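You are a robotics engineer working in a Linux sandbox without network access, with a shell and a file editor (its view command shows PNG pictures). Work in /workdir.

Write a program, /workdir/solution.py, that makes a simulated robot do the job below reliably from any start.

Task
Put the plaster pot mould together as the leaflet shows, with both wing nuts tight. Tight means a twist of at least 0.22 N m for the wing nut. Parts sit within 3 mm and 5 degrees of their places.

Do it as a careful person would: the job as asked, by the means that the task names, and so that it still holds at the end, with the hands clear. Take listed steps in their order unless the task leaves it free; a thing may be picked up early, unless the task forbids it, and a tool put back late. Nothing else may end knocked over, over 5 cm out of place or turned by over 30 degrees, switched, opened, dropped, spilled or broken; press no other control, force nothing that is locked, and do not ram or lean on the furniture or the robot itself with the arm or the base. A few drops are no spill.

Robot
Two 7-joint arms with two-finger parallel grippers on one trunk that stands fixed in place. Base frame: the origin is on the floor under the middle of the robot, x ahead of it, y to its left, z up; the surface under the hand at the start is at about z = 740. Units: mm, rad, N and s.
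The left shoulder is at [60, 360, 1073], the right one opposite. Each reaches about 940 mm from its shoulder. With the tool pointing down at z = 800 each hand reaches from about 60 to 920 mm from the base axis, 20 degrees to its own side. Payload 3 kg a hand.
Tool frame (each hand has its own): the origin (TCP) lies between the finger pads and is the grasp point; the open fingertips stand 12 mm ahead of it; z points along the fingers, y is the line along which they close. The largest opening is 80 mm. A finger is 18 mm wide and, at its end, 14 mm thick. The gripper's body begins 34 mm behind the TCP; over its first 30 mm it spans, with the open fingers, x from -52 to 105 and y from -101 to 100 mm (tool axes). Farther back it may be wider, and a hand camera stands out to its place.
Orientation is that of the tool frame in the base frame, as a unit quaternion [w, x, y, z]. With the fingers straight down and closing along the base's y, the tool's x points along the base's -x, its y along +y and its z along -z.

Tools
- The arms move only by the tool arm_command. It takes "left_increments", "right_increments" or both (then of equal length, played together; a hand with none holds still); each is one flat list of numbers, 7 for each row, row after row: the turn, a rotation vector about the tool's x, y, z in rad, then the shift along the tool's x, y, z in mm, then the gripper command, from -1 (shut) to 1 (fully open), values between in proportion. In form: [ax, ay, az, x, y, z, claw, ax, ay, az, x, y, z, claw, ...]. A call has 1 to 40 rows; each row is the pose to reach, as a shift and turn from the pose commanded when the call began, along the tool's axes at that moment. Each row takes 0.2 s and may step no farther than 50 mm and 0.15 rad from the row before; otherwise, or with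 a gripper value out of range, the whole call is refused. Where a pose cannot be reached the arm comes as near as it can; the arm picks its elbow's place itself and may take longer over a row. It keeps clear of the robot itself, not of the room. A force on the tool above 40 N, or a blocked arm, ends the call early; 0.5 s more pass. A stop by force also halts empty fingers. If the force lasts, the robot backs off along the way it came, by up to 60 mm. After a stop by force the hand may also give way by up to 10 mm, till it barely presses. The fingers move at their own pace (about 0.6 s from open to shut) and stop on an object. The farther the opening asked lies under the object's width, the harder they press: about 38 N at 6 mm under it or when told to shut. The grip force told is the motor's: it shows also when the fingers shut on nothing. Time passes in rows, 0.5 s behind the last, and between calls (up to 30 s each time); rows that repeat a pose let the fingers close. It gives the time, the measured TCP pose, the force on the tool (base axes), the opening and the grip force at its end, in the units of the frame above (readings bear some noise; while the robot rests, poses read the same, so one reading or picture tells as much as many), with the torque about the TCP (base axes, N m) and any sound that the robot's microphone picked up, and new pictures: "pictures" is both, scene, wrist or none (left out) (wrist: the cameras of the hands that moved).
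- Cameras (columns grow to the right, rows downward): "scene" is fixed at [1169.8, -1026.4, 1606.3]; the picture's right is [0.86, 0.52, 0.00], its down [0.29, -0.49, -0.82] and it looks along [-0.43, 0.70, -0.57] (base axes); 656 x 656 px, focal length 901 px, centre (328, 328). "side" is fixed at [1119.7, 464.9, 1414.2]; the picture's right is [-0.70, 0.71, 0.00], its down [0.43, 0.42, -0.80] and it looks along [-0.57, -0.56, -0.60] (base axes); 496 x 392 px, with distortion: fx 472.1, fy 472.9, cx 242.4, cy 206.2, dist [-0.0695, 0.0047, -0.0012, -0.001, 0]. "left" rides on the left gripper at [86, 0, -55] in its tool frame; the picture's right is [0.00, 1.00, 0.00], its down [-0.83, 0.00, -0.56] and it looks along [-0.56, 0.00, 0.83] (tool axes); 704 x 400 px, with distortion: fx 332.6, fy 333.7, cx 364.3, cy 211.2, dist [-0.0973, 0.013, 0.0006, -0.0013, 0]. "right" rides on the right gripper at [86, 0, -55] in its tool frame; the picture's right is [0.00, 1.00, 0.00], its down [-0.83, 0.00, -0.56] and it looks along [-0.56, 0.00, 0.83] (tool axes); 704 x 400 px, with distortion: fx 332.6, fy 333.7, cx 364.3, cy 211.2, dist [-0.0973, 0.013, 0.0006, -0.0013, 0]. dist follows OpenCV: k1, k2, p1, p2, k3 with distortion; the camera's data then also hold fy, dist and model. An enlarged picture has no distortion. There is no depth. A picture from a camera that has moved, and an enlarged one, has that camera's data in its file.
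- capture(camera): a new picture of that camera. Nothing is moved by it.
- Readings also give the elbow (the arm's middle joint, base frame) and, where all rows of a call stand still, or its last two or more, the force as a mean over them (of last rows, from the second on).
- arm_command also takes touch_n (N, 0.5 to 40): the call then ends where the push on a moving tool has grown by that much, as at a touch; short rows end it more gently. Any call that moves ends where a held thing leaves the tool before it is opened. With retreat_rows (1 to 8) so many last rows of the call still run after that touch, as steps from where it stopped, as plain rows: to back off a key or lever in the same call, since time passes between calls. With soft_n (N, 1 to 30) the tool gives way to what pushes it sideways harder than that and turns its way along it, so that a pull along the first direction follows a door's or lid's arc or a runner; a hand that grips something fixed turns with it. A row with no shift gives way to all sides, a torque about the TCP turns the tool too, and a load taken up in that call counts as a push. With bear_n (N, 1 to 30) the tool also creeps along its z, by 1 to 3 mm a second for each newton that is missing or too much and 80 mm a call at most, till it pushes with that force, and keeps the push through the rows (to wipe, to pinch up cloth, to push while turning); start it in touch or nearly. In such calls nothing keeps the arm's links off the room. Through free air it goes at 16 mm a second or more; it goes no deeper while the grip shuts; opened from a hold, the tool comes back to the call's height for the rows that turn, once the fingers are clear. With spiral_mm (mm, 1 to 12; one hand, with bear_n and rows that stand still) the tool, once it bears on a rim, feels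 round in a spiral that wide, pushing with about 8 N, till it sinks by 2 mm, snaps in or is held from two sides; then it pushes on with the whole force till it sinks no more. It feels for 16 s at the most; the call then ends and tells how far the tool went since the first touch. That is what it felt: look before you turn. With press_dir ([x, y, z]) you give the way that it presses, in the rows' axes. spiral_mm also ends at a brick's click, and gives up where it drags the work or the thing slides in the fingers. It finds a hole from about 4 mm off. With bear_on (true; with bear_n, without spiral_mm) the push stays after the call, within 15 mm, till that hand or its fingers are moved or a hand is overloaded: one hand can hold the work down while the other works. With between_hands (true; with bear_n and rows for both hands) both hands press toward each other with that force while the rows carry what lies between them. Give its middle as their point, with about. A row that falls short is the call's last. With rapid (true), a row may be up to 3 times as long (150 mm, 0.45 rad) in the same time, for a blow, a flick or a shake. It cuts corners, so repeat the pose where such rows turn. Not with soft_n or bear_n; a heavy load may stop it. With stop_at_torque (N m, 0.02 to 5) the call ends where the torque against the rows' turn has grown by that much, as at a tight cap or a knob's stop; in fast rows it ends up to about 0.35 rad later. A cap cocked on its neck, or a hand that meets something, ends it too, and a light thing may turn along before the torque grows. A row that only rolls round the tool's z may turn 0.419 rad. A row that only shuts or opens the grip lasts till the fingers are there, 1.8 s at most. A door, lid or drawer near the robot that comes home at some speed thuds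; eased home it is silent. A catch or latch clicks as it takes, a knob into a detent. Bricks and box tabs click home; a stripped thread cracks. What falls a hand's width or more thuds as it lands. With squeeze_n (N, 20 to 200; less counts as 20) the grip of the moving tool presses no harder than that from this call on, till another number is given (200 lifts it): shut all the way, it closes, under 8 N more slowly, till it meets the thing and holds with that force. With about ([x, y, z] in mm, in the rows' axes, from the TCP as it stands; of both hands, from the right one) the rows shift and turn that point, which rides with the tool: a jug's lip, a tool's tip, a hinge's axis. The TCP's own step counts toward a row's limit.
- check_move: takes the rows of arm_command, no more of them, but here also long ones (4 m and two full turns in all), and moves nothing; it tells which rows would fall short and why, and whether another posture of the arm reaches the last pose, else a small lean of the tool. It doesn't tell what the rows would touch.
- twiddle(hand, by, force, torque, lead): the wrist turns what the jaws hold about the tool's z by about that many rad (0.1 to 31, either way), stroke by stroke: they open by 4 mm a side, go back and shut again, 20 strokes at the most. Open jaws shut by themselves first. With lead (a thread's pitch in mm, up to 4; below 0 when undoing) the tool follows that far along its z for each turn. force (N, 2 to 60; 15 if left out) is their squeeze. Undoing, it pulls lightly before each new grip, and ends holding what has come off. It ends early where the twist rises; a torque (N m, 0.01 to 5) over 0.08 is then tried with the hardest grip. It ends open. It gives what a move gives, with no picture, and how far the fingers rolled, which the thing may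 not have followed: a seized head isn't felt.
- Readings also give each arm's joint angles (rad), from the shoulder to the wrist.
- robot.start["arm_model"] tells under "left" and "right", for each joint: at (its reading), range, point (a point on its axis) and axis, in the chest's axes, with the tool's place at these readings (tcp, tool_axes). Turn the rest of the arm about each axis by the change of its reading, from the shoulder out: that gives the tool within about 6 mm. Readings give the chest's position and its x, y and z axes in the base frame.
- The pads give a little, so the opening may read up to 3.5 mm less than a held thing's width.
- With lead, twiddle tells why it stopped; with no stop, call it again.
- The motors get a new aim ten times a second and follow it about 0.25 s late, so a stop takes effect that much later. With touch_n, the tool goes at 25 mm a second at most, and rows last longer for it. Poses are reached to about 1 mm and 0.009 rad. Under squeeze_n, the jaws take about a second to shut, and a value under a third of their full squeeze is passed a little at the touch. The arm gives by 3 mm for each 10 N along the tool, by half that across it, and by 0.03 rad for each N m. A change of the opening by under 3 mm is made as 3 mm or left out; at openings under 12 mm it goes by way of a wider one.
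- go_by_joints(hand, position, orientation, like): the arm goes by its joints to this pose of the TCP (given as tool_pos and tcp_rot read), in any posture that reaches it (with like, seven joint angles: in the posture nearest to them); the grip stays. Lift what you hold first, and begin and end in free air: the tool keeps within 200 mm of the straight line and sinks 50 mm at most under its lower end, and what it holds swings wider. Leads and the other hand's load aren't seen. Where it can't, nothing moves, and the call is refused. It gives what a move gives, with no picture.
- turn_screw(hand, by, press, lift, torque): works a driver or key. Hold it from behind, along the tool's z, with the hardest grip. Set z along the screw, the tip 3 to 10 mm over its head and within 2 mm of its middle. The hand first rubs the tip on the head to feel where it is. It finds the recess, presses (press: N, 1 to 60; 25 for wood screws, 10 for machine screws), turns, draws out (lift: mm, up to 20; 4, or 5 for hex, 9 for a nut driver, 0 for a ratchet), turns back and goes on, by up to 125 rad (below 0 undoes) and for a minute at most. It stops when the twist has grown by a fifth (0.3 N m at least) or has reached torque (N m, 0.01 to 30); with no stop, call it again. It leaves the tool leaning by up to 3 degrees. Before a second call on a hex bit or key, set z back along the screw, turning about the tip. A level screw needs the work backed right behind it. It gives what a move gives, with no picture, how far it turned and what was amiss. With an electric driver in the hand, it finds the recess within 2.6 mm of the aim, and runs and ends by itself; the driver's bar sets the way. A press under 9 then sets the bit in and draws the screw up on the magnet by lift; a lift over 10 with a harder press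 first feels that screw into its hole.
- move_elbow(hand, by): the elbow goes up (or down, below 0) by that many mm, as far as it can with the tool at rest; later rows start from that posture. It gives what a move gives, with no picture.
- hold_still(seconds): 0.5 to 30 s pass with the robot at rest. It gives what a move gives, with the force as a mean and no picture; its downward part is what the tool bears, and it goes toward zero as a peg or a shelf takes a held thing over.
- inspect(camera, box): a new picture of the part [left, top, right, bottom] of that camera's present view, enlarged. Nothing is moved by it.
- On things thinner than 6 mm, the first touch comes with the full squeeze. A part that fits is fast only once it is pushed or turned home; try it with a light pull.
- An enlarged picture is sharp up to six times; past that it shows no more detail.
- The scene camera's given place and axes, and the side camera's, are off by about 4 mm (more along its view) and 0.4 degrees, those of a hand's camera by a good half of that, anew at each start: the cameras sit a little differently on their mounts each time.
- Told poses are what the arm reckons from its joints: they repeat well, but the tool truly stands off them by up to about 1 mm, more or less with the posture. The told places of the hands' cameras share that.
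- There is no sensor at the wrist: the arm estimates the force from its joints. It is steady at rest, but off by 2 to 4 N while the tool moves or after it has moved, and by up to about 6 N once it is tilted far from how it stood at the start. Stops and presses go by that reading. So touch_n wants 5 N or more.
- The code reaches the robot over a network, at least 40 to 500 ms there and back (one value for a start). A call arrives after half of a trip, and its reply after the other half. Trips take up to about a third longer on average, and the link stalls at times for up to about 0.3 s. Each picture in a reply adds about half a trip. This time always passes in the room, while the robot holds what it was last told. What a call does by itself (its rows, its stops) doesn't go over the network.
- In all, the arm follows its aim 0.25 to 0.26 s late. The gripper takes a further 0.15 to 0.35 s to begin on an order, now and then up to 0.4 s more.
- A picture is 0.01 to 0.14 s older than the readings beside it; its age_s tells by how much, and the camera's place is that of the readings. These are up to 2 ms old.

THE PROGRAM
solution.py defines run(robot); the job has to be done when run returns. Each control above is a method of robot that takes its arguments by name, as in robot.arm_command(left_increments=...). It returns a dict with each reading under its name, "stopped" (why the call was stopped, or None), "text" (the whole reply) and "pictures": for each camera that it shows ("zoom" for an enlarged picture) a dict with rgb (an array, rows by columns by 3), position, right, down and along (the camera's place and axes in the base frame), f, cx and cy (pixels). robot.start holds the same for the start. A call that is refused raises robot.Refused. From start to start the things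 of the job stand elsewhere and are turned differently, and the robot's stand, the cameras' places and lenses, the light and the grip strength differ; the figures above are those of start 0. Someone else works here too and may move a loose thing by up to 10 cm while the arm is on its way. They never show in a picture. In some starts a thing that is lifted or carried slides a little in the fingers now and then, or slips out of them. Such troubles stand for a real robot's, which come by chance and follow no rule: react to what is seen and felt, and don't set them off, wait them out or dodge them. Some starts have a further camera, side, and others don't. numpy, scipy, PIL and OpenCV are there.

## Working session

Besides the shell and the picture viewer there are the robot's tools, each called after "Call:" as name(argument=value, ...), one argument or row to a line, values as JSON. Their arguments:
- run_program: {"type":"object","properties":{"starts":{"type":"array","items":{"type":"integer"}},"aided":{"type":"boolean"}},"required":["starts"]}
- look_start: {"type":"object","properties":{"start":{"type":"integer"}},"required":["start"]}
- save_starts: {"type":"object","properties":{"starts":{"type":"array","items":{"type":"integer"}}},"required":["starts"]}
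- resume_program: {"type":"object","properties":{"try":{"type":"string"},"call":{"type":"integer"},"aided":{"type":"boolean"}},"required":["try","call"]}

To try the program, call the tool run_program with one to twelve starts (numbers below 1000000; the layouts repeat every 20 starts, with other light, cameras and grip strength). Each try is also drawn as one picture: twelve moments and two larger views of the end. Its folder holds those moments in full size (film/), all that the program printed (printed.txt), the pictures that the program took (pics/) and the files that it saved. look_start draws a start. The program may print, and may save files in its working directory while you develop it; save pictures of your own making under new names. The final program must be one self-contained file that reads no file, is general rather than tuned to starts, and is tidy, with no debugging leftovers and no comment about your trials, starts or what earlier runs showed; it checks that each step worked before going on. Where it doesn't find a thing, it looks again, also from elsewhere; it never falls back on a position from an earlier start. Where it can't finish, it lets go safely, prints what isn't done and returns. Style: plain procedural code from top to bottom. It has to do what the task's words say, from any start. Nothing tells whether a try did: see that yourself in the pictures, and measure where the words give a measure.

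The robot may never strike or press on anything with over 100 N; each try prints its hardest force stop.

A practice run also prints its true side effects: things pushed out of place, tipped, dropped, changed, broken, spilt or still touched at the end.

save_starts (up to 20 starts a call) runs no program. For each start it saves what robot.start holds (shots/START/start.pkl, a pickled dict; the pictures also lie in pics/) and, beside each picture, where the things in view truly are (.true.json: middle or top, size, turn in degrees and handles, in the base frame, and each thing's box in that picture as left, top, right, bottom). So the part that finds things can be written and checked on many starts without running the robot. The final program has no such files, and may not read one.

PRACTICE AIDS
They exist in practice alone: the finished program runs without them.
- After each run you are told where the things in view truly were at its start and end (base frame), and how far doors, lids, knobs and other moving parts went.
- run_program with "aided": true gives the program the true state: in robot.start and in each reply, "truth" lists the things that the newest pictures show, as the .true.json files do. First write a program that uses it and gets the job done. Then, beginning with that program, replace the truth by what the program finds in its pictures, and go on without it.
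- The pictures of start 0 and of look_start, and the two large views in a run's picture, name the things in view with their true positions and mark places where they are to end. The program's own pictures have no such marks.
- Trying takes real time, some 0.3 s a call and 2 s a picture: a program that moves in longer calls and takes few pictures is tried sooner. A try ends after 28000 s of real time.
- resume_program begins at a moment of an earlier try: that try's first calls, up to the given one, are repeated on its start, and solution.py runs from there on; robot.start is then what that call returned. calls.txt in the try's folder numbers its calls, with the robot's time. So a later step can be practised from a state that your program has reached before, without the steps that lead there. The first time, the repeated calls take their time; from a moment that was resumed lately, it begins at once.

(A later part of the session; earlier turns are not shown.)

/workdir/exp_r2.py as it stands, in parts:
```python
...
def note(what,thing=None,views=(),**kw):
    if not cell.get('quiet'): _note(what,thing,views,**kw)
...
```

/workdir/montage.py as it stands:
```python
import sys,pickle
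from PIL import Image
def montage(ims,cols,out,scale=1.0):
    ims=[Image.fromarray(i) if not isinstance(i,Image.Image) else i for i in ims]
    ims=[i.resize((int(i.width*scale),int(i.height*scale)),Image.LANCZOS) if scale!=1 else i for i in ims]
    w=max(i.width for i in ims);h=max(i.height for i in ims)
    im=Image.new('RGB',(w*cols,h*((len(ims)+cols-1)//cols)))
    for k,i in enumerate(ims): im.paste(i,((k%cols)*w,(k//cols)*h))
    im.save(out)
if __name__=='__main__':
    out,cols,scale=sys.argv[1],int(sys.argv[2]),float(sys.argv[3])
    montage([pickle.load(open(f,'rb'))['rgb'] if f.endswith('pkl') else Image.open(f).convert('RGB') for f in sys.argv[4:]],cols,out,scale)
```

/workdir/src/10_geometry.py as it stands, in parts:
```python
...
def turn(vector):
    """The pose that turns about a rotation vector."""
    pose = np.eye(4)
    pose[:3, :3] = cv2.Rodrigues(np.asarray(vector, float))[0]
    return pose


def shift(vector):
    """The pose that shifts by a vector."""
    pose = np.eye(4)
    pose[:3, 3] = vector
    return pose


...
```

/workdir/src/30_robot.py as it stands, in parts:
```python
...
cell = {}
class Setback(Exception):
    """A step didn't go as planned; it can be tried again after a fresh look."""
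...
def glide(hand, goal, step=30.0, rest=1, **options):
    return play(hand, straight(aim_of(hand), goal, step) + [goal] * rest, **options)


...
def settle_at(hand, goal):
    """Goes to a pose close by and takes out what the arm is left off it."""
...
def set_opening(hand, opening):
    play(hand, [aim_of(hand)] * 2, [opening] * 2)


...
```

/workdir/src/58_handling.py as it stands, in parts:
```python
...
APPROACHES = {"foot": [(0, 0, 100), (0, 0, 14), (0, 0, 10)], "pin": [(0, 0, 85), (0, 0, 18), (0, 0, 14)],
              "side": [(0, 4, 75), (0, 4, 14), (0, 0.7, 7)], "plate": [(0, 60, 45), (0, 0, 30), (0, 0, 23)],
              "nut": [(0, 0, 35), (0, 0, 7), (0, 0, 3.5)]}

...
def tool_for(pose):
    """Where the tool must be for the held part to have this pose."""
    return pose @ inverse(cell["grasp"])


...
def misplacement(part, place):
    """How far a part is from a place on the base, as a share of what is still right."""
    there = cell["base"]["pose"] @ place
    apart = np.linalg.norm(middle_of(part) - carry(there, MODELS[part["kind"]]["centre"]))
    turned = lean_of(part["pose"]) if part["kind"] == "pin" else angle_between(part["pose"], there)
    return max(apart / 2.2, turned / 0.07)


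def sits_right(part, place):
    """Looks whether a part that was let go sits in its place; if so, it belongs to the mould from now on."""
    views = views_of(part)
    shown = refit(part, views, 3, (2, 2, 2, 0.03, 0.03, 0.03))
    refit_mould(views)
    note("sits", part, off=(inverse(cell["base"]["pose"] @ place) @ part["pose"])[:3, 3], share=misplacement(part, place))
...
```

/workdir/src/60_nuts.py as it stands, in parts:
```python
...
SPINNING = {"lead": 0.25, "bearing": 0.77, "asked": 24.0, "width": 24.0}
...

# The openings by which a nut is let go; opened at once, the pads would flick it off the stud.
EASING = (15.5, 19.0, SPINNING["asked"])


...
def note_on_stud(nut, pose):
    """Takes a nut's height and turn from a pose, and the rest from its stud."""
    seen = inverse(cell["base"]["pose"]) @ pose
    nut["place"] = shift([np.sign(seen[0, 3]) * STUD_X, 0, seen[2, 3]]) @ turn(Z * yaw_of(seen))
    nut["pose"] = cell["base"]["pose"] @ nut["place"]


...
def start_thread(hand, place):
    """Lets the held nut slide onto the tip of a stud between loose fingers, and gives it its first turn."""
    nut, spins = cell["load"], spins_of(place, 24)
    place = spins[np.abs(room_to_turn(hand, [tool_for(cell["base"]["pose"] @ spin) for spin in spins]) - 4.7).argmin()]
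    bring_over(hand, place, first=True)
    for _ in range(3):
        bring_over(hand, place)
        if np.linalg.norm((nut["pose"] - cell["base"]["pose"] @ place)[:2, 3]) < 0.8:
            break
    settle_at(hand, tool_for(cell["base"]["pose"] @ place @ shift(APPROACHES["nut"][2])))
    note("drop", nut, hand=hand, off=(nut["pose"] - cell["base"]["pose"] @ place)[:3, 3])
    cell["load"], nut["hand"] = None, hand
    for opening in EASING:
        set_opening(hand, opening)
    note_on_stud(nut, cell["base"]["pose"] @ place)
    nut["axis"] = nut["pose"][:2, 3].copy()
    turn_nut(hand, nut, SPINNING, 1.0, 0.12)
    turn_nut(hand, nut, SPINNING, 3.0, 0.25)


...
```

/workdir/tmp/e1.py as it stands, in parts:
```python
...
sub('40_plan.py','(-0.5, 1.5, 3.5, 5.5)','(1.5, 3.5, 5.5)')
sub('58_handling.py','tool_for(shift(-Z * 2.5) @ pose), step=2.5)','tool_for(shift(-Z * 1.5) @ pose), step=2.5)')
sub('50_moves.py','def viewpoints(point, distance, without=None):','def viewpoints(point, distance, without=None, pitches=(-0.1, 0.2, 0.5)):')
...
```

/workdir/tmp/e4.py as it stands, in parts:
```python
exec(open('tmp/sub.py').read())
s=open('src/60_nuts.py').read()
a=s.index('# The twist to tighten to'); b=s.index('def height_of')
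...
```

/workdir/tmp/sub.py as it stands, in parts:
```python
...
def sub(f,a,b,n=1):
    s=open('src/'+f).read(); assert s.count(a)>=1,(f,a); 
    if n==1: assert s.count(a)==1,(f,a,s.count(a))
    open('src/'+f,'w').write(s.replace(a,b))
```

```bash
cd /workdir && cp -r src old/src_ctx12 && cat tmp/sub.py lg.sh && python3 - <<'E'
exec(open('tmp/sub.py').read())
sub('60_nuts.py','''    """Lets the held nut slide onto the tip of a stud between loose fingers, and gives it its first turn."""''','''    """Eases the held nut onto the tip of a stud in a light grip, and gives it its first turn."""''')
sub('60_nuts.py','''    settle_at(hand, tool_for(cell["base"]["pose"] @ place @ shift(APPROACHES["nut"][2])))
    note("drop", nut, hand=hand, off=(nut["pose"] - cell["base"]["pose"] @ place)[:3, 3])
    cell["load"], nut["hand"] = None, hand
    for opening in EASING:
        set_opening(hand, opening)
    note_on_stud(nut, cell["base"]["pose"] @ place)
''','''    there = cell["base"]["pose"] @ place
    set_opening(hand, LIGHT_GRIP)
    settle_at(hand, tool_for(there @ shift(APPROACHES["nut"][2])))
    if glide(hand, tool_for(there @ shift(-Z * 0.5)), step=0.5, rest=2):
        raise Setback("a wing nut doesn't go onto its stud")
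    note("drop", nut, hand=hand, off=(nut["pose"] - there)[:3, 3])
    cell["load"], nut["hand"] = None, hand
    for opening in (LIGHT_GRIP + 3.5, SPINNING["asked"]):
        set_opening(hand, opening)
    note_on_stud(nut, there)
''')
sub('60_nuts.py','''# The openings by which a nut is let go; opened at once, the pads would flick it off the stud.
EASING = (15.5, 19.0, SPINNING["asked"])
''','''# The opening at which the pads only just hold a nut, so that it can centre itself on the stud.
LIGHT_GRIP = 15.5
''')
sub('58_handling.py','(0, 0, 7), (0, 0, 3.5)]}','(0, 0, 7), (0, 0, 3)]}')
E
ls runs | tail -15; ./lg.sh 049 35 200 | tail -60
```

```text
import re
def sub(f,a,b,n=1):
    s=open('src/'+f).read(); assert s.count(a)>=1,(f,a); 
    if n==1: assert s.count(a)==1,(f,a,s.count(a))
    open('src/'+f,'w').write(s.replace(a,b))
#!/bin/bash
# lg.sh run start
grep -v "survey\|calibrate" runs/$1_start$2/log.txt | sed 's/ all \[.*//' | cut -c1-${3:-150}
048_start31
048_start35
048_start37
048_start51
048_start56
049_start21
049_start24
049_start29
049_start31
049_start35
049_start37
049_start45
049_start51
049_start56
049_start59
156 t920 close base [662.95 -29.81 739.53] yaw 0.7 lean 0.0 shown 0.79
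157 t931 close pin [655.23 -18.97 782.87] yaw -151.8 lean 6.1 shown 0.08
158 t931 close pin [637.83 -29.74 776.86] yaw -151.2 lean 16.5 shown 0.65
159 t931 plan r w12 g[-1. 0. 30.] pitch 21>8 roll 0.7>1.8 FINAL [639. -30. 770.] lean 0
160 t940 refit pin [637.42 -29.68 776.81] yaw -149.3 lean 16.8 q 0.61 by [-0.42 0.07 -0.05]
161 t948 gripped p [646. -33.2 806.3] F [ 0.3 -0.8 -0.1] Tz -0.29 gap 11.0 short 0.72 width 12
162 t952 refit pin [638.96 -29.65 854.65] yaw 151.0 lean 0.9 q 0.52 by [ 0.27 -0.1 -0.27]
163 t952 mould base [662.85 -29.53 739.83] yaw 0.8 lean 0.1 q 0.77 by [-0.1 0.28 0.3 ]
164 t956 refit pin [638.97 -30.04 787.86] yaw 151.0 lean 0.4 q 0.59 by [-0.03 -0.02 -0.09]
165 t956 mould base [662.71 -29.56 739.62] yaw 0.8 lean 0.2 q 0.78 by [-0.14 -0.03 -0.2 ]
166 t961 touch p [639.5 -30.1 800.6] F [1.8 0.8 3.2] Tz -0.15 gap 11.0 off [-0.01 0.38 -0.49]
167 t972 refit pin [639.02 -30.35 769.77] yaw 151.2 lean 1.4 q 0.52 by [ 0.42 -0.89 0.42]
168 t972 mould base [663.23 -30.11 739.93] yaw 0.7 lean 0.1 q 0.61 by [ 0.52 -0.55 0.3 ]
169 t972 sits pin [639.02 -30.35 769.77] yaw 151.2 lean 1.4 off [ 0.16 0.06 -0.42] share 0.34
170 t972 checkpoint advance calls 459
171 t980 close pin [669.66 -21.8 782.87] yaw -152.2 lean 0.8 shown 0.11
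172 t980 close pin [697.06 -16.1 777.05] yaw -38.8 lean 93.4 shown 0.25
173 t997 candidate pin [ 746.53 -154.5 755.83] yaw -179.0 lean 93.9 merit 0.69
174 t1007 close pin [ 768.94 -181.51 753.46] yaw -111.8 lean 94.0 shown 0.16
175 t1007 close pin [ 794.35 -157.21 748.78] yaw 103.3 lean 78.4 shown 0.13
176 t1007 candidate pin [732.73 159.25 755.02] yaw -168.5 lean 93.0 merit 0.6
177 t1031 close pin [731.92 166.61 749.02] yaw 124.6 lean 1.7 shown 0.02
178 t1031 close pin [776.62 165.28 741.57] yaw -128.4 lean 86.1 shown 0.11
179 t1031 candidate pin [528.43 176.25 754.61] yaw -97.3 lean 88.6 merit 0.59
180 t1047 close pin [532.97 157.52 753. ] yaw 74.4 lean 84.3 shown 0.09
181 t1047 close pin [531.81 154.11 744.02] yaw -175.8 lean 91.3 shown 0.32
182 t1047 candidate pin [ 672.27 -151.22 754.75] yaw 173.3 lean 91.4 merit 0.59
183 t1047 candidate pin [ 761.82 -145.48 747.8 ] yaw -138.4 lean 2.1 merit 0.54
184 t1047 candidate pin [ 746.44 -146.5 747.84] yaw -138.5 lean 0.9 merit 0.53
185 t1047 candidate pin [ 567.59 -152.93 754.61] yaw -176.1 lean 89.1 merit 0.52
186 t1047 candidate pin [688.2 150.47 754.76] yaw 172.3 lean 92.0 merit 0.46
187 t1090 candidate pin [ 544.31 -245.96 751.55] yaw -76.3 lean 85.4 merit 0.72
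188 t1101 close pin [ 546.66 -238.92 753.84] yaw 75.8 lean 92.1 shown 0.15
189 t1101 close pin [ 544.39 -239.81 740.23] yaw -148.3 lean 87.8 shown 0.4
190 t1101 candidate pin [529.33 183.93 754.15] yaw 103.8 lean 92.0 merit 0.69
191 t1114 close pin [533.13 162.03 755.61] yaw -90.6 lean 93.4 shown 0.18
192 t1114 close pin [531.3 183.49 745.83] yaw 3.1 lean 92.2 shown 0.27
193 t1114 candidate pin [ 713.54 -444.02 740.18] yaw 41.8 lean 3.6 merit 0.59
194 t1132 close pin [ 715.02 -459.97 778.16] yaw 22.9 lean 92.9 shown 0.24
195 t1132 close pin [ 712.01 -458.06 772.75] yaw 103.1 lean 69.6 shown 0.26
196 t1132 candidate pin [532.32 154.39 754.1 ] yaw 11.2 lean 90.0 merit 0.58
197 t1132 candidate pin [ 552.41 -511.17 739.41] yaw 13.8 lean 2.1 merit 0.55
198 t1132 candidate pin [ 554.49 -570.11 761.38] yaw 76.5 lean 88.9 merit 0.54
199 t1132 candidate pin [ 574.85 -522.06 766.28] yaw 155.7 lean 87.5 merit 0.52
200 t1132 candidate pin [ 550.36 -504.8 768.3 ] yaw 138.2 lean 91.0 merit 0.51
201 t1183 candidate pin [ 706.22 -446.79 756.83] yaw -139.6 lean 91.1 merit 0.8
202 t1195 close pin [ 712.43 -458. 768.29] yaw -176.3 lean 96.7 shown 0.12
203 t1195 close pin [ 713.28 -458.41 772.69] yaw -73.7 lean 70.0 shown 0.27
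204 t1195 candidate pin [ 735.42 -441.76 758.26] yaw 8.7 lean 93.9 merit 0.79
205 t1212 close pin [ 712.5 -457.8 768.13] yaw -177.7 lean 96.4 shown 0.13
206 t1212 close pin [ 712.99 -458.49 773.42] yaw -176.5 lean 70.2 shown 0.27
207 t1212 candidate pin [ 711.35 -440.58 740.15] yaw 124.7 lean 2.2 merit 0.79
208 t1212 candidate pin [ 717.17 -462.52 767.53] yaw -83.5 lean 90.2 merit 0.78
209 t1212 candidate pin [ 715.16 -432.05 768.73] yaw -91.4 lean 88.8 merit 0.68
210 t1212 candidate pin [ 714.59 -440.74 770.03] yaw 27.7 lean 177.5 merit 0.65
211 t1212 candidate pin [529.67 187.31 751.7 ] yaw -123.1 lean 88.8 merit 0.62
212 t1231 close pin [532.19 176.24 752. ] yaw 21.4 lean 90.7 shown 0.23
213 t1231 close pin [531.34 175.75 749.99] yaw 1.6 lean 86.9 shown 0.24
214 t1231 candidate pin [ 573.99 -482.46 740.51] yaw 0.1 lean 0.6 merit 0.53
>>> end the pin is nowhere to be seen 4
```

```bash
cd /workdir && d=runs/049_start35; ls $d | grep -v "^n[0-9]\|state" ; grep -n "TRUE\|>>>" $d/log.txt | tail -30; cat $d/printed.txt | tail; grep -n "side" $d/log.txt | head; awk '{print}' $d/trace.txt | grep -i "sound\|heard\|stopp\|force" | cut -c1-330 | tail -30
```

```text
calls.txt
film
film.png
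log.txt
pics
printed.txt
res.txt
solution.py
trace.txt
62:>>> pin popped [693.0, -31.0, 792.0] 26
63:>>> pin popped [736.0, 134.0, 746.0] 91
67:>>> Trying again: there is no way to get at the pin.
72:>>> Trying again: there is no way to get at the pin.
77:>>> Trying again: there is no way to get at the pin.
147:>>> pin popped [658.0, -35.0, 788.0] 91
148:>>> pin popped [641.0, -32.0, 792.0] 16
155:>>> Trying again: the fingers missed the pin.
163:>>> Trying again: the fingers missed the pin.
224:>>> end the pin is nowhere to be seen 4
end the pin is nowhere to be seen 4
9:9 t55 survey side [ 618.65 -191.64 747.47] yaw -108.0 lean 0.2 merit 1.85
10:10 t55 survey side [733.96 251.66 748.82] yaw 94.3 lean 0.7 merit 1.8
79 t180.4 arm_command left n8 {'touch_n': 7.0} p[641.3 -27.  797.3] q[ 0.83  0.84 -0.28  1.58  0.3   0.74  0.15] F[0.2 0.6 3.6] T[0.05 0.07 0.24] gap11.0 stopped in row 8 (left hand): the force on the tool changed by as much as was asked; the commanded pose now lies on the row's line, as far along as th 
106 t227.7 arm_command left n8 {'touch_n': 7.0} p[689.6 -26.2 797.8] q[ 0.47  0.93  0.11  1.39 -0.19  0.79 -2.22] F[1.3 2.1 2. ] T[-0.15  0.25  0.23] gap11.0 stopped in row 8 (left hand): the force on the tool changed by as much as was asked; the commanded pose now lies on the row's line, as far along as th 
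178 t334.6 arm_command right n10  p[583.4 -30.2 861.4] q[-0.02  0.59  0.62  1.95 -0.5   0.74 -2.79] F[1.  0.2 0. ] T[ 0.05  0.08 -0.17] gap17.5  {'heard': 'thud'}
227 t469.7 arm_command left n11 {'touch_n': 7.0} p[748.6 127.7 794.2] q[ 0.45  0.83 -0.11  1.68  0.75  0.33 -1.08] F[-0.9  1.   0. ] T[-0.16 -0.13  0.17] gap34.6 stopped in row 3 (left hand): the force on the tool changed by as much as was asked; the commanded pose now lies on the row's line, as far along as th 
228 t471.1 arm_command left n11 {'touch_n': 7.0} p[748.6 126.9 793.7] q[ 0.44  0.83 -0.11  1.67  0.75  0.33 -1.08] F[1.2 1.3 0.9] T[-0.08  0.15  0.11] gap34.6 stopped in row 3 (left hand): the force on the tool changed by as much as was asked; the commanded pose now lies on the row's line, as far along as th 
249 t531.4 arm_command left n10 {'touch_n': 7.0} p[747.7 126.5 790.9] q[ 0.4   0.83 -0.05  1.68  0.77  0.3  -1.1 ] F[ 0.8 -0.1  1. ] T[0.14 0.26 0.26] gap34.6 stopped in row 3 (left hand): the force on the tool changed by as much as was asked; the commanded pose now lies on the row's line, as far along as th 
270 t592.3 arm_command left n10 {'touch_n': 7.0} p[749.  125.2 762.5] q[ 0.37  0.9  -0.01  1.64  0.8   0.26 -1.17] F[1.4 1.3 0.5] T[-0.13  0.25  0.05] gap35.0 stopped in row 10 (left hand): the force on the tool changed by as much as was asked; the commanded pose now lies on the row's line, as far along as t 
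271 t593.5 arm_command left n3 {'touch_n': 7.0} p[748.7 125.3 761.9] q[ 0.36  0.9  -0.01  1.64  0.8   0.26 -1.17] F[ 1.4  1.4 -0.3] T[-0.07  0.21  0.22] gap35.0 stopped in row 3 (left hand): the force on the tool changed by as much as was asked; the commanded pose now lies on the row's line, as far along as th 
273 t611.0 arm_command left n16 {'touch_n': 12} p[732.4 109.2 762.8] q[ 0.38  0.88  0.01  1.69  0.81  0.23 -1.16] F[ 0.5  1.  -0.2] T[0.01 0.14 0.23] gap0.0 stopped in row 7 (left hand): the force on the tool changed by as much as was asked; the commanded pose now lies on the row's line, as far along as th 
282 t639.2 arm_command left n10 {'touch_n': 7.0} p[719.7 135.2 760.2] q[ 0.52  0.92 -0.23  1.53  0.27  0.74 -1.39] F[1.6 2.  2.4] T[-0.27  0.18  0.16] gap50.5 stopped in row 10 (left hand): the force on the tool changed by as much as was asked; the commanded pose now lies on the row's line, as far along as t 
283 t640.6 arm_command left n3 {'touch_n': 7.0} p[719.9 134.7 760.7] q[ 0.52  0.91 -0.22  1.54  0.27  0.73 -1.39] F[-0.9  0.5  2.4] T[-0.07 -0.01  0.13] gap50.5 stopped in row 3 (left hand): the force on the tool changed by as much as was asked; the commanded pose now lies on the row's line, as far along as th 
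305 t689.0 arm_command left n7 {'touch_n': 6} p[453.4 305.  755.6] q[ 0.45  0.39 -0.18  2.65  0.6   0.12 -1.36] F[0.5 1.9 0.9] T[-0.22  0.05  0.32] gap11.0 stopped in row 7 (left hand): the force on the tool changed by as much as was asked; the commanded pose now lies on the row's line, as far along as th 
306 t690.4 arm_command left n3 {'touch_n': 6} p[453.3 305.  755.6] q[ 0.45  0.39 -0.18  2.65  0.6   0.12 -1.36] F[0.5 0.4 0.9] T[-0.07  0.2   0.25] gap11.0 stopped in row 3 (left hand): the force on the tool changed by as much as was asked; the commanded pose now lies on the row's line, as far along as th 
328 t727.1 arm_command left n8 {'touch_n': 7.0} p[641.2 -19.5 808.6] q[ 0.56  0.78 -0.13  1.74  1.52  0.85 -2.3 ] F[ 1.2  0.  -0.9] T[0.06 0.15 0.23] gap10.6 stopped in row 4 (left hand): the force on the tool changed by as much as was asked; the commanded pose now lies on the row's line, as far along as th 
329 t728.4 arm_command left n6 {'touch_n': 7.0} p[641.  -19.4 808.3] q[ 0.56  0.78 -0.13  1.73  1.52  0.85 -2.3 ] F[ 1.3 -1.2 -1.1] T[0.1  0.1  0.16] gap10.6 stopped in row 3 (left hand): the force on the tool changed by as much as was asked; the commanded pose now lies on the row's line, as far along as th 
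407 t873.8 arm_command right n9 {'touch_n': 7.0} p[647.4 -34.7 812.8] q[ 0.51  0.89 -0.09  1.37  0.32  1.21 -0.23] F[0.1 0.6 0.3] T[-0.1   0.03 -0.08] gap31.9 stopped in row 9 (right hand): the force on the tool changed by as much as was asked; the commanded pose now lies on the row's line, as far along as t 
408 t875.0 arm_command right n3 {'touch_n': 7.0} p[647.6 -34.8 812.5] q[ 0.51  0.88 -0.09  1.37  0.32  1.21 -0.23] F[ 0.5 -0.6  0.2] T[ 0.02  0.16 -0.29] gap31.9 stopped in row 3 (right hand): the force on the tool changed by as much as was asked; the commanded pose now lies on the row's line, as far along as t 
424 t908.9 arm_command right n9 {'touch_n': 7.0} p[647.1 -34.8 811.6] q[ 0.53  0.89 -0.12  1.37  0.34  1.21 -0.26] F[ 1.3  0.2 -1.4] T[ 0.09  0.17 -0.24] gap31.9 stopped in row 9 (right hand): the force on the tool changed by as much as was asked; the commanded pose now lies on the row's line, as far along as t 
425 t910.1 arm_command right n3 {'touch_n': 7.0} p[647.4 -34.8 811.3] q[ 0.53  0.89 -0.11  1.37  0.34  1.21 -0.26] F[ 0.3  1.9 -0.1] T[-0.15  0.19 -0.19] gap31.9 stopped in row 3 (right hand): the force on the tool changed by as much as was asked; the commanded pose now lies on the row's line, as far along as t 
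441 t943.5 arm_command right n9 {'touch_n': 7.0} p[646.9 -34.  811.1] q[ 0.55  0.89 -0.13  1.37  0.35  1.22 -0.26] F[1.7 1.1 0.9] T[-0.14  0.22 -0.13] gap32.3 stopped in row 8 (right hand): the force on the tool changed by as much as was asked; the commanded pose now lies on the row's line, as far along as t 
442 t944.8 arm_command right n3 {'touch_n': 7.0} p[646.9 -34.4 809.9] q[ 0.54  0.89 -0.13  1.37  0.35  1.21 -0.26] F[ 0.5  0.7 -1.6] T[-0.07  0.21 -0.18] gap32.7 stopped in row 3 (right hand): the force on the tool changed by as much as was asked; the commanded pose now lies on the row's line, as far along as t 
```

```bash
cd /workdir && d=runs/049_start35; sed -n 55,110p $d/log.txt | cut -c1-170; sed -n 222,286p $d/trace.txt | cut -c1-170
```

```text
55 t239 checkpoint advance calls 113
56 t251 close nut [ 543.79 -400.59 739.07] yaw 2.5 lean 0.3 shown 0.62
57 t251 plan r w19 g[ 0. 0. 15.] pitch -0>-0 roll 0.7>1.4 FINAL [585. -26. 847.] lean 0
58 t259 refit nut [ 542.91 -400.44 739.96] yaw 3.3 lean 0.4 q 0.6 by [-0.89 0.15 -0.09] all [0.6]
59 t265 gripped p [ 543. -401. 755.] F [ 1.7 -1.3 0.8] Tz -0.18 gap 17.1 short 0.73 width 19.0
60 t273 refit nut [584.96 -24.91 878.39] yaw -149.2 lean 0.5 q 0.45 by [-0.31 0.56 -3.47] all [0.45 0.21 0.46 0.33 0.37 0.47 0.34 0.38 0.3 0.26 0.4 0.18]
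61 t273 mould base [665.13 -27.24 739.87] yaw -0.0 lean 0.1 q 0.77 by [-0.09 -1.66 -0.05]
>>> pin popped [693.0, -31.0, 792.0] 26
>>> pin popped [736.0, 134.0, 746.0] 91
62 t342 checkpoint advance calls 185
63 t354 close pin [654.64 -17.78 782.52] yaw 109.7 lean 8.0 shown 0.03
64 t354 close pin [649.14 -28.11 753.7 ] yaw -102.5 lean 20.8 shown 0.49
>>> Trying again: there is no way to get at the pin.
65 t354 checkpoint advance calls 189
66 t375 close base [664.19 -29.3 739.41] yaw 0.4 lean 0.1 shown 0.81
67 t386 close pin [642.32 -30.45 786.78] yaw 80.8 lean 93.9 shown 0.09
68 t386 close pin [648.59 -32.1 752.75] yaw -104.8 lean 18.9 shown 0.51
>>> Trying again: there is no way to get at the pin.
69 t386 checkpoint advance calls 197
70 t399 close base [664.49 -29.29 739.64] yaw 0.4 lean 0.1 shown 0.81
71 t410 close pin [642.52 -30.64 786.72] yaw 75.9 lean 92.9 shown 0.14
72 t410 close pin [647.83 -34.26 752.39] yaw -106.0 lean 19.5 shown 0.58
>>> Trying again: there is no way to get at the pin.
73 t410 checkpoint advance calls 205
74 t423 close base [663.89 -29.39 739.31] yaw 0.4 lean 0.1 shown 0.76
75 t435 close pin [635.84 -30.22 788.65] yaw 98.7 lean 97.2 shown 0.05
76 t435 close pin [648.02 -34.06 752.17] yaw -105.9 lean 19.4 shown 0.0
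77 t447 candidate pin [722.23 138.33 746.97] yaw 153.3 lean 93.3 merit 1.11
78 t464 close pin [725.61 144.98 745.9 ] yaw 73.5 lean 91.9 shown 0.61
79 t482 dragged p [699.1 78.1 794.9] F [-0.8 1.7 1.7] Tz 0.20 gap 0.0 width 14.69 way [-49.5 -49.5 0. ] by [-49.5 -48.8 1.2]
80 t484 checkpoint advance calls 232
81 t494 close pin [686.89 94.73 741.14] yaw -13.7 lean 5.9 shown 0.03
82 t494 close pin [691.24 86.2 753.85] yaw 34.4 lean 38.0 shown 0.05
83 t514 candidate pin [724.32 143.13 746.08] yaw 99.2 lean 90.5 merit 1.18
84 t526 close pin [725.63 145.37 746.04] yaw -135.4 lean 92.0 shown 0.6
85 t542 dragged p [698.2 77.1 792.6] F [ 2. 0.3 -1.5] Tz 0.08 gap 0.0 width 14.36 way [-49.5 -49.5 0. ] by [-49.5 -49.4 1.7]
86 t545 checkpoint advance calls 253
87 t554 close pin [672.48 92.89 743.74] yaw -2.4 lean 10.5 shown 0.21
88 t554 close pin [672.46 92.94 743.75] yaw -6.5 lean 10.6 shown 0.22
89 t573 candidate pin [724.29 143.28 746.1 ] yaw 111.2 lean 90.7 merit 1.19
90 t585 close pin [725.5 144.74 745.77] yaw 84.5 lean 92.1 shown 0.6
91 t611 dragged p [732.4 109.2 762.8] F [ 0.5 1. -0.2] Tz 0.23 gap 0.0 width 14.77 way [-49.5 -49.5 0. ] by [-16.3 -16.1 0.9]
92 t614 checkpoint advance calls 275
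93 t624 close pin [706.55 142.74 743.15] yaw -140.4 lean 90.2 shown 0.08
94 t624 close pin [705.29 143.43 745.69] yaw 81.4 lean 91.6 shown 0.65
95 t654 dragged p [670. 85.3 762.4] F [2.7 1.9 0.9] Tz 0.19 gap 17.1 width 30.59 way [-49.5 -49.5 0. ] by [-49.9 -49.4 1.7]
96 t657 checkpoint advance calls 287
97 t665 close pin [650.29 93.56 746.2 ] yaw -110.9 lean 92.1 shown 0.62
98 t665 plan l w12 g[-9. 0. 21.] pitch 2>0 roll 1.1>-0.1 stop [442. 323. 746.] lean 90
99 t673 refit pin [649.3 93.13 746.87] yaw 177.0 lean 92.3 q 0.47 by [-0.98 -0.43 -0.13] all [0.47]
100 t679 gripped p [670.6 91.9 755.3] F [1.8 2.6 2.2] Tz 0.23 gap 11.0 short 0.27 width 12
101 t683 refit pin [442.62 323.42 770.37] yaw -148.6 lean 90.0 q 0.62 by [-0.23 -0.09 -0.28] all [0.62 0.43 0.62 0.39 0.32 0.62 0.39 0.14 0.14 0.14]
102 t690 down pin [442.98 323.25 745.94] yaw 12.5 lean 89.9 p [453.3 305. 755.6] F [0.5 0.4 0.9] Tz 0.25 gap 11.0 short 3.01
103 t693 checkpoint advance calls 308
104 t702 close pin [443.52 322.1 745.46] yaw 91.3 lean 91.6 shown 0.61
105 t702 plan l w12 g[10. 0. 28.] pitch 39>-52 roll 0.1>-0.4 FINAL [640. -30. 770.] lean 0
345 t759.1 arm_command left n17  p[679.3 -12.7 869.3] q[ 0.67  0.74 -0.17  1.54  0.23  0.8  -0.65] F[ 0.2  0.4 -1. ] T[ 0.01 -0.03  0.13] gap79.4  
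347 t766.7 arm_command left n21  p[ 470.1  500.9 1089.9] q[ 0.29 -0.43 -0.56  2.4  -0.25  1.13 -0.12] F[0.6 1.8 1. ] T[-0.18 -0.03  0.09] gap79.4  
350 t773.1 arm_command right n26  p[696.3 -29.6 853. ] q[ 0.28  0.84  0.24  1.39 -0.14  1.01 -2.35] F[-0.4  0.2  0.1] T[-0.05 -0.1  -0.24] gap31.5  
352 t774.7 arm_command right n3  p[699.  -31.3 838.3] q[ 0.28  0.86  0.24  1.39 -0.14  0.98 -2.35] F[0.7 1.3 0.9] T[-0.1   0.06 -0.26] gap31.5  
353 t775.9 arm_command right n2  p[699.  -31.3 838.5] q[ 0.28  0.86  0.24  1.39 -0.14  0.98 -2.35] F[0.7 1.2 0.9] T[-0.1   0.05 -0.28] gap31.5  
354 t776.9 arm_command right n2  p[699.5 -32.9 838.4] q[ 0.28  0.86  0.24  1.4  -0.14  0.98 -2.36] F[0.6 0.9 1.6] T[-0.19  0.03 -0.19] gap31.5  
355 t779.4 arm_command right n9 {'touch_n': 7.0} p[698.8 -31.6 808.7] q[ 0.29  0.91  0.23  1.37 -0.16  0.95 -2.35] F[0.3 0.  0.5] T[ 0.1  -0.07 -0.19] gap31.5  
356 t780.9 arm_command right n2  p[698.9 -31.6 808.9] q[ 0.29  0.92  0.23  1.37 -0.15  0.95 -2.35] F[-0.4 -0.2  0.7] T[ 0.09 -0.02 -0.25] gap10.6  
357 t782.2 arm_command right n3  p[698.9 -31.7 828. ] q[ 0.28  0.88  0.24  1.38 -0.15  0.98 -2.35] F[ 1.4  0.7 -1.2] T[-0.07  0.05 -0.24] gap10.6  
358 t784.8 arm_command right n9  p[685.8 -27.  884.9] q[ 0.61  0.64 -0.08  1.7  -0.46  0.67 -1.73] F[ 1.8 -0.5  1.2] T[ 0.16  0.08 -0.06] gap10.6  
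360 t787.4 arm_command right n7  p[686.9 -28.5 821.5] q[ 0.59  0.76 -0.08  1.67 -0.47  0.59 -1.7 ] F[0.9 0.6 1.9] T[ 0.03  0.09 -0.16] gap10.6  
361 t788.5 arm_command right n2  p[686.1 -27.8 821.7] q[ 0.59  0.76 -0.08  1.67 -0.48  0.59 -1.7 ] F[0.6 1.1 2.8] T[ 0.06  0.02 -0.13] gap10.6  
363 t790.1 arm_command right n2  p[686.1 -28.  817.2] q[ 0.59  0.76 -0.08  1.67 -0.48  0.58 -1.7 ] F[0.1 0.6 2.2] T[ 0.13  0.03 -0.19] gap10.6  
364 t792.4 arm_command right n8 {'touch_n': 7.0} p[686.  -27.7 802.6] q[ 0.6   0.79 -0.09  1.66 -0.48  0.56 -1.69] F[0.3 1.3 2.4] T[-0.04 -0.01 -0.11] gap10.6  
365 t793.8 arm_command right n2  p[686.3 -27.8 801.6] q[ 0.59  0.8  -0.08  1.66 -0.48  0.57 -1.7 ] F[-1.1  0.   2.5] T[ 0.14 -0.04 -0.03] gap31.5  
366 t795.3 arm_command right n4  p[686.3 -27.5 831.6] q[ 0.58  0.74 -0.07  1.67 -0.47  0.61 -1.72] F[2.6 0.  0.2] T[ 0.09  0.3  -0.11] gap31.5  
367 t799.9 arm_command right n19  p[675.4 -46.2 873.6] q[ 0.54  0.63 -0.09  1.71  0.16  0.73 -0.7 ] F[2.4 0.6 0.1] T[ 0.02  0.35 -0.23] gap79.8  
369 t804.3 arm_command right n17  p[681.  -28.2 876. ] q[ 0.47  0.66  0.05  1.65 -0.3   0.75 -1.89] F[0.5 1.6 0.9] T[-0.06 -0.08 -0.17] gap79.8  
371 t808.9 arm_command right n17  p[567.7 -52.6 956. ] q[ 0.58  0.23 -0.04  2.1   0.09  0.72 -0.58] F[-0.4  0.7  1.1] T[ 0.13  0.03 -0.2 ] gap79.8  
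373 t813.3 arm_command right n17  p[580.1 -31.3 960. ] q[ 0.55  0.29  0.05  2.   -0.28  0.78 -1.82] F[ 1.   0.6 -0.3] T[ 0.1   0.01 -0.1 ] gap79.8  
377 t820.7 arm_command right n21  p[584.3 -30.6 906.5] q[ 0.72  0.42 -0.17  1.95  0.1   0.78 -0.07] F[ 1.1 -0.8 -0.2] T[ 0.18  0.1  -0.23] gap38.8  
379 t822.4 arm_command right n3  p[584.  -30.4 892.3] q[ 0.72  0.44 -0.16  1.95  0.1   0.75 -0.08] F[ 0.8  1.1 -0.3] T[0.04 0.1  0.02] gap38.8  
380 t824.9 arm_command right n9 {'touch_n': 7.0} p[583.3 -30.3 861.8] q[ 0.71  0.5  -0.15  1.96  0.12  0.69 -0.09] F[1.6 0.4 0.9] T[ 0.    0.1  -0.11] gap38.8  
381 t826.4 arm_command right n2  p[583.3 -30.2 862. ] q[ 0.71  0.5  -0.15  1.96  0.12  0.69 -0.09] F[1.5 0.5 0.8] T[ 0.04  0.08 -0.14] gap17.1  
382 t827.7 arm_command right n3  p[583.5 -30.3 882.2] q[ 0.71  0.46 -0.16  1.96  0.1   0.73 -0.08] F[ 1.5 -0.2 -0.9] T[ 0.03  0.15 -0.15] gap16.3  
383 t833.8 arm_command right n27  p[584.6 -31.6 895.8] q[ 0.21  0.46  0.36  1.95 -0.22  0.77 -2.97] F[1.  0.3 1.4] T[ 0.1   0.08 -0.2 ] gap16.3  
385 t835.9 arm_command right n4  p[583.7 -30.9 871.5] q[ 0.21  0.51  0.36  1.95 -0.24  0.73 -2.98] F[ 1.1 -0.4  0.7] T[ 0.17  0.06 -0.09] gap16.3  
386 t837.0 arm_command right n2  p[582.9 -30.4 871.4] q[ 0.21  0.51  0.36  1.95 -0.24  0.73 -2.98] F[ 1.7 -0.6  0.7] T[ 0.09  0.11 -0.2 ] gap16.3  
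388 t838.7 arm_command right n2  p[582.9 -30.5 871.4] q[ 0.21  0.51  0.36  1.95 -0.24  0.73 -2.98] F[ 1.7 -0.6  0.6] T[ 0.08  0.11 -0.21] gap16.3  
389 t839.9 arm_command right n2  p[583.6 -30.4 868. ] q[ 0.21  0.52  0.36  1.93 -0.23  0.76 -2.99] F[2.4 0.2 0.8] T[ 0.1   0.24 -0.13] gap16.3  
391 t842.9 arm_command right n10  p[583.3 -30.4 865.1] q[ 0.21  0.53  0.36  1.93 -0.23  0.75 -2.99] F[ 0.9 -0.5  1.5] T[ 0.06  0.08 -0.1 ] gap16.3  
393 t844.9 arm_command right n2  p[583.5 -30.2 864.2] q[ 0.22  0.53  0.36  1.93 -0.24  0.75 -2.98] F[ 1.   0.9 -0.5] T[ 0.09  0.07 -0.18] gap19.4  
394 t846.2 arm_command right n2  p[583.5 -30.2 864.2] q[ 0.22  0.53  0.36  1.93 -0.24  0.75 -2.98] F[ 1.   0.9 -0.4] T[ 0.09  0.08 -0.17] gap24.3  
396 t848.2 arm_command right n2  p[583.5 -30.2 864.2] q[ 0.22  0.53  0.36  1.93 -0.24  0.75 -2.98] F[ 1.   0.9 -0.5] T[ 0.1   0.08 -0.17] gap56.2  
397 t849.7 arm_command right n4  p[584.4 -30.9 894.1] q[ 0.2   0.48  0.38  1.93 -0.21  0.8  -3.  ] F[-0.5  1.2 -0.3] T[-0.05  0.06 -0.22] gap56.2  
398 t856.4 arm_command right n29  p[643.  -24.7 876.5] q[ 0.67  0.72 -0.18  1.49  0.13  1.15 -0.07] F[ 0.7 -0.7  0.8] T[ 0.16  0.08 -0.26] gap80.2  
400 t860.8 arm_command right n17  p[647.2 -48.7 874.8] q[ 0.36  0.59  0.12  1.75  0.05  0.81 -1.66] F[ 0.  -0.4 -0.9] T[ 0.06  0.14 -0.24] gap80.2  
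404 t869.6 arm_command right n19  p[651.1 -43.4 849.6] q[ 0.51  0.82 -0.1   1.39  0.32  1.25 -0.23] F[ 1.2  0.5 -0.8] T[-0.13  0.13 -0.24] gap31.9  
406 t871.3 arm_command right n3  p[649.4 -40.4 835. ] q[ 0.51  0.85 -0.1   1.37  0.32  1.25 -0.23] F[1.1 1.6 0.6] T[-0.21  0.1  -0.29] gap31.9  
407 t873.8 arm_command right n9 {'touch_n': 7.0} p[647.4 -34.7 812.8] q[ 0.51  0.89 -0.09  1.37  0.32  1.21 -0.23] F[0.1 0.6 0.3] T[-0.1   0.03 -0.08] gap31.9 stopped in 
408 t875.0 arm_command right n3 {'touch_n': 7.0} p[647.6 -34.8 812.5] q[ 0.51  0.88 -0.09  1.37  0.32  1.21 -0.23] F[ 0.5 -0.6  0.2] T[ 0.02  0.16 -0.29] gap31.9 stopped 
409 t876.0 arm_command right n2  p[647.7 -34.8 812.5] q[ 0.51  0.88 -0.09  1.37  0.32  1.21 -0.23] F[ 0.5 -0.3  0. ] T[ 0.02  0.16 -0.29] gap31.9  
410 t877.6 arm_command right n4  p[651.6 -41.3 840.7] q[ 0.5   0.84 -0.09  1.38  0.31  1.25 -0.23] F[ 1.1  1.1 -0.4] T[-0.14  0.14 -0.2 ] gap31.9  
411 t880.7 arm_command right n12  p[ 598.9 -137.1 1009.3] q[ 0.47  0.13 -0.1   2.09  0.1   0.84 -0.73] F[ 1.   0.6 -0.3] T[ 0.08  0.22 -0.27] gap80.2  
413 t885.2 arm_command right n17  p[ 710.2  -59.2 1035.2] q[ 0.46  0.5   0.02  1.5  -0.2   1.05 -2.05] F[0.3 0.9 1.3] T[-0.08  0.02 -0.09] gap80.2  
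415 t891.6 arm_command right n22  p[645.3 -26.5 883.5] q[ 0.69  0.72 -0.23  1.48  0.16  1.16 -0.09] F[0.7 1.1 0.7] T[ 0.    0.06 -0.11] gap80.2  
417 t896.1 arm_command right n17  p[649.  -51.9 881.5] q[ 0.39  0.58  0.08  1.75  0.07  0.81 -1.68] F[-0.2  0.8  0.8] T[ 0.01 -0.03 -0.2 ] gap80.2  
421 t904.8 arm_command right n19  p[652.  -43.  848.9] q[ 0.53  0.83 -0.13  1.37  0.34  1.27 -0.25] F[ 0.6  1.  -0.7] T[-0.01  0.27 -0.06] gap31.9  
423 t906.4 arm_command right n3  p[649.4 -39.9 834.6] q[ 0.53  0.85 -0.12  1.38  0.34  1.24 -0.26] F[ 0.7  0.4 -0.4] T[-0.03  0.08 -0.21] gap31.9  
424 t908.9 arm_command right n9 {'touch_n': 7.0} p[647.1 -34.8 811.6] q[ 0.53  0.89 -0.12  1.37  0.34  1.21 -0.26] F[ 1.3  0.2 -1.4] T[ 0.09  0.17 -0.24] gap31.9 stopped 
425 t910.1 arm_command right n3 {'touch_n': 7.0} p[647.4 -34.8 811.3] q[ 0.53  0.89 -0.11  1.37  0.34  1.21 -0.26] F[ 0.3  1.9 -0.1] T[-0.15  0.19 -0.19] gap31.9 stopped 
426 t911.2 arm_command right n2  p[647.4 -34.8 811.3] q[ 0.53  0.89 -0.11  1.37  0.34  1.21 -0.26] F[ 0.3  1.9 -0.2] T[-0.15  0.18 -0.17] gap31.9  
427 t912.8 arm_command right n4  p[651.2 -41.6 841. ] q[ 0.52  0.84 -0.12  1.38  0.33  1.25 -0.25] F[ 0.9  0.  -1.6] T[ 0.01  0.23 -0.37] gap31.9  
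428 t916.0 arm_command right n12  p[ 598.2 -137.  1009. ] q[ 0.51  0.13 -0.13  2.09  0.1   0.84 -0.74] F[-0.1  0.7  0.4] T[ 0.05 -0.01 -0.13] gap79.4  
430 t920.4 arm_command right n17  p[ 711.1  -59.7 1035.7] q[ 0.48  0.5  -0.01  1.5  -0.19  1.05 -2.06] F[-0.1  0.5  1.1] T[ 0.15  0.1  -0.07] gap79.4  
432 t926.7 arm_command right n22  p[644.7 -26.9 884.2] q[ 0.71  0.72 -0.25  1.48  0.18  1.17 -0.11] F[ 1.9  2.2 -1.3] T[-0.14  0.29 -0.17] gap79.4  
434 t931.1 arm_command right n17  p[649.4 -51.2 880.4] q[ 0.41  0.58  0.06  1.75  0.09  0.82 -1.7 ] F[ 1.   0.1 -0.2] T[ 0.1   0.2  -0.17] gap79.4  
438 t939.5 arm_command right n19  p[651.5 -43.6 849.2] q[ 0.54  0.82 -0.15  1.38  0.34  1.26 -0.26] F[-0.1 -0.5 -1.9] T[ 0.05  0.15 -0.24] gap32.7  
440 t941.1 arm_command right n3  p[649.4 -39.6 834.5] q[ 0.54  0.85 -0.14  1.37  0.35  1.25 -0.27] F[ 0.7 -0.5 -0.2] T[ 0.1   0.13 -0.26] gap32.7  
441 t943.5 arm_command right n9 {'touch_n': 7.0} p[646.9 -34.  811.1] q[ 0.55  0.89 -0.13  1.37  0.35  1.22 -0.26] F[1.7 1.1 0.9] T[-0.14  0.22 -0.13] gap32.3 stopped in 
442 t944.8 arm_command right n3 {'touch_n': 7.0} p[646.9 -34.4 809.9] q[ 0.54  0.89 -0.13  1.37  0.35  1.21 -0.26] F[ 0.5  0.7 -1.6] T[-0.07  0.21 -0.18] gap32.7 stopped 
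443 t946.1 arm_command right n3 {'touch_n': 7.0} p[646.1 -33.2 806.3] q[ 0.55  0.9  -0.13  1.37  0.35  1.21 -0.26] F[ 0.3 -1.  -0.3] T[ 0.18 -0.03 -0.29] gap32.7  
444 t947.7 arm_command right n2  p[646.  -33.2 806.3] q[ 0.55  0.9  -0.13  1.37  0.35  1.21 -0.26] F[ 0.3 -0.8 -0.1] T[ 0.19 -0.02 -0.29] gap11.0  
445 t949.0 arm_command right n3  p[646.  -33.5 825.8] q[ 0.55  0.86 -0.13  1.38  0.34  1.23 -0.26] F[ 0.1  0.4 -0.9] T[-0.05  0.09 -0.12] gap11.0  
446 t952.3 arm_command right n13  p[640.  -29.9 885.8] q[ 0.79  0.64 -0.35  1.66  0.39  0.98  0.77] F[1.5 0.4 0.2] T[-0.09  0.17 -0.18] gap11.0  
```

View /workdir/runs/049_start35/film.png

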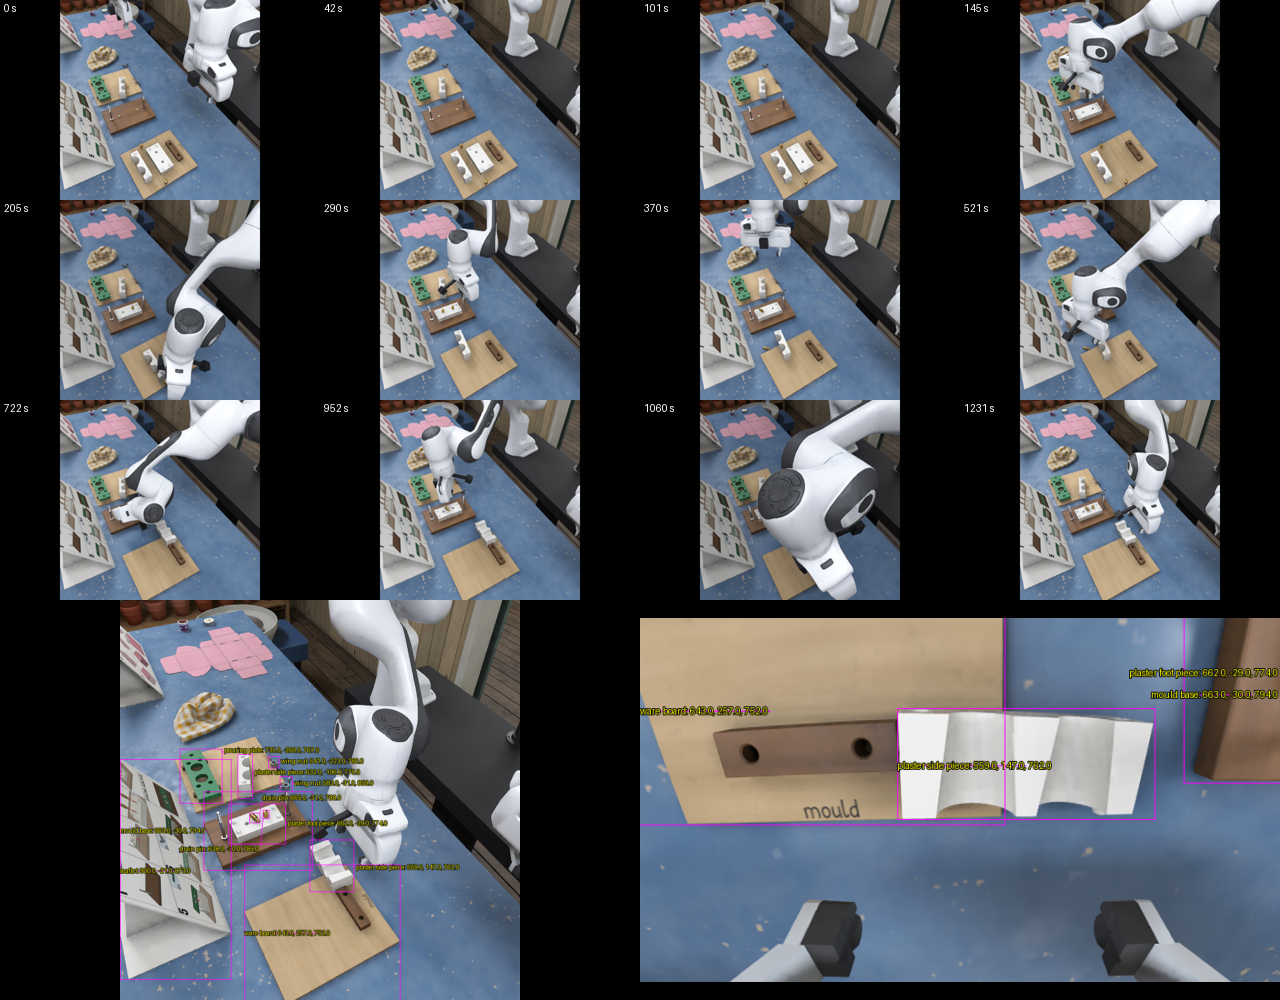

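```bash
cd /workdir && d=runs/049_start35; ls $d/film; f=($(ls $d/film/*)); python3 montage.py tmp/m.png 3 1 ${f[3]} ${f[4]} ${f[5]} ${f[6]} ${f[7]} ${f[8]}; grep -n "^9[0-9] \|^10[0-9] " $d/trace.txt | cut -c1-150 | head -20
```

```text
00_0s.png
01_42s.png
02_101s.png
03_145s.png
04_205s.png
05_290s.png
06_370s.png
07_521s.png
08_722s.png
09_952s.png
10_1060s.png
11_1231s.png
53:93 t208.1 arm_command left n12  p[662.6 340.8 821.9] q[ 0.31  0.56 -0.26  1.99  0.03  0.64 -1.35] F[ 0.8 -0.2  0.1] T[0.14 0.06 0.14] gap31.9  
54:95 t209.7 arm_command left n3  p[662.6 341.2 806.4] q[ 0.3   0.6  -0.25  1.98  0.04  0.61 -1.35] F[0.2 1.5 2.1] T[-0.25  0.1   0.12] gap31.9  
55:96 t212.2 arm_command left n9 {'touch_n': 7.0} p[663.2 341.5 776.4] q[ 0.31  0.67 -0.26  1.96  0.07  0.56 -1.37] F[ 1.2 -0.6  2.8] T[0.04 0.18 0.27
56:97 t213.7 arm_command left n2  p[663.  341.4 776.5] q[ 0.32  0.67 -0.26  1.97  0.07  0.56 -1.36] F[0.2 0.3 4.1] T[-0.02  0.04  0.07] gap11.0  
57:98 t215.0 arm_command left n3  p[662.8 341.9 796.3] q[ 0.32  0.62 -0.27  1.98  0.05  0.59 -1.36] F[2.2 0.8 0.4] T[-0.11  0.2   0.12] gap11.0  
58:99 t218.9 arm_command left n16  p[687.8 -27.8 882.6] q[ 0.48  0.76  0.11  1.47 -0.23  0.84 -2.18] F[0.2 0.8 0.2] T[-0.2   0.13  0.23] gap11.0  
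59:101 t221.5 arm_command left n7  p[689.  -25.5 815.5] q[ 0.46  0.89  0.13  1.41 -0.22  0.8  -2.19] F[0.4 2.  0.3] T[-0.2   0.03  0.08] gap11.0  
60:102 t222.6 arm_command left n2  p[688.9 -27.1 815.8] q[ 0.46  0.89  0.13  1.4  -0.21  0.82 -2.19] F[ 0.3  0.4 -0.1] T[ 0.03 -0.01  0.18] gap11.0  
61:103 t223.8 arm_command left n2  p[688.9 -27.1 815.8] q[ 0.46  0.89  0.13  1.4  -0.21  0.82 -2.19] F[0.3 0.3 0. ] T[ 0.05 -0.03  0.15] gap11.0  
62:105 t225.4 arm_command left n2  p[689.4 -25.9 812.2] q[ 0.45  0.9   0.14  1.4  -0.21  0.81 -2.21] F[-0.7  0.8  0.7] T[-0.22 -0.17  0.32] gap11.0  
63:106 t227.7 arm_command left n8 {'touch_n': 7.0} p[689.6 -26.2 797.8] q[ 0.47  0.93  0.11  1.39 -0.19  0.79 -2.22] F[1.3 2.1 2. ] T[-0.15  0.25  0.2
64:107 t228.8 arm_command left n2 {'touch_n': 7.0} p[689.7 -26.3 797.8] q[ 0.47  0.93  0.11  1.39 -0.19  0.79 -2.22] F[1.1 2.1 4.3] T[-0.15  0.23  0.2
65:108 t230.4 arm_command left n2  p[688.8 -26.  796.7] q[ 0.47  0.93  0.11  1.39 -0.19  0.79 -2.22] F[0.7 1.1 2.5] T[0.   0.13 0.22] gap31.9  
66:109 t231.9 arm_command left n4  p[688.9 -26.1 826.5] q[ 0.46  0.87  0.12  1.41 -0.18  0.83 -2.22] F[0.7 3.1 0.6] T[-0.25  0.03  0.15] gap31.9  
```

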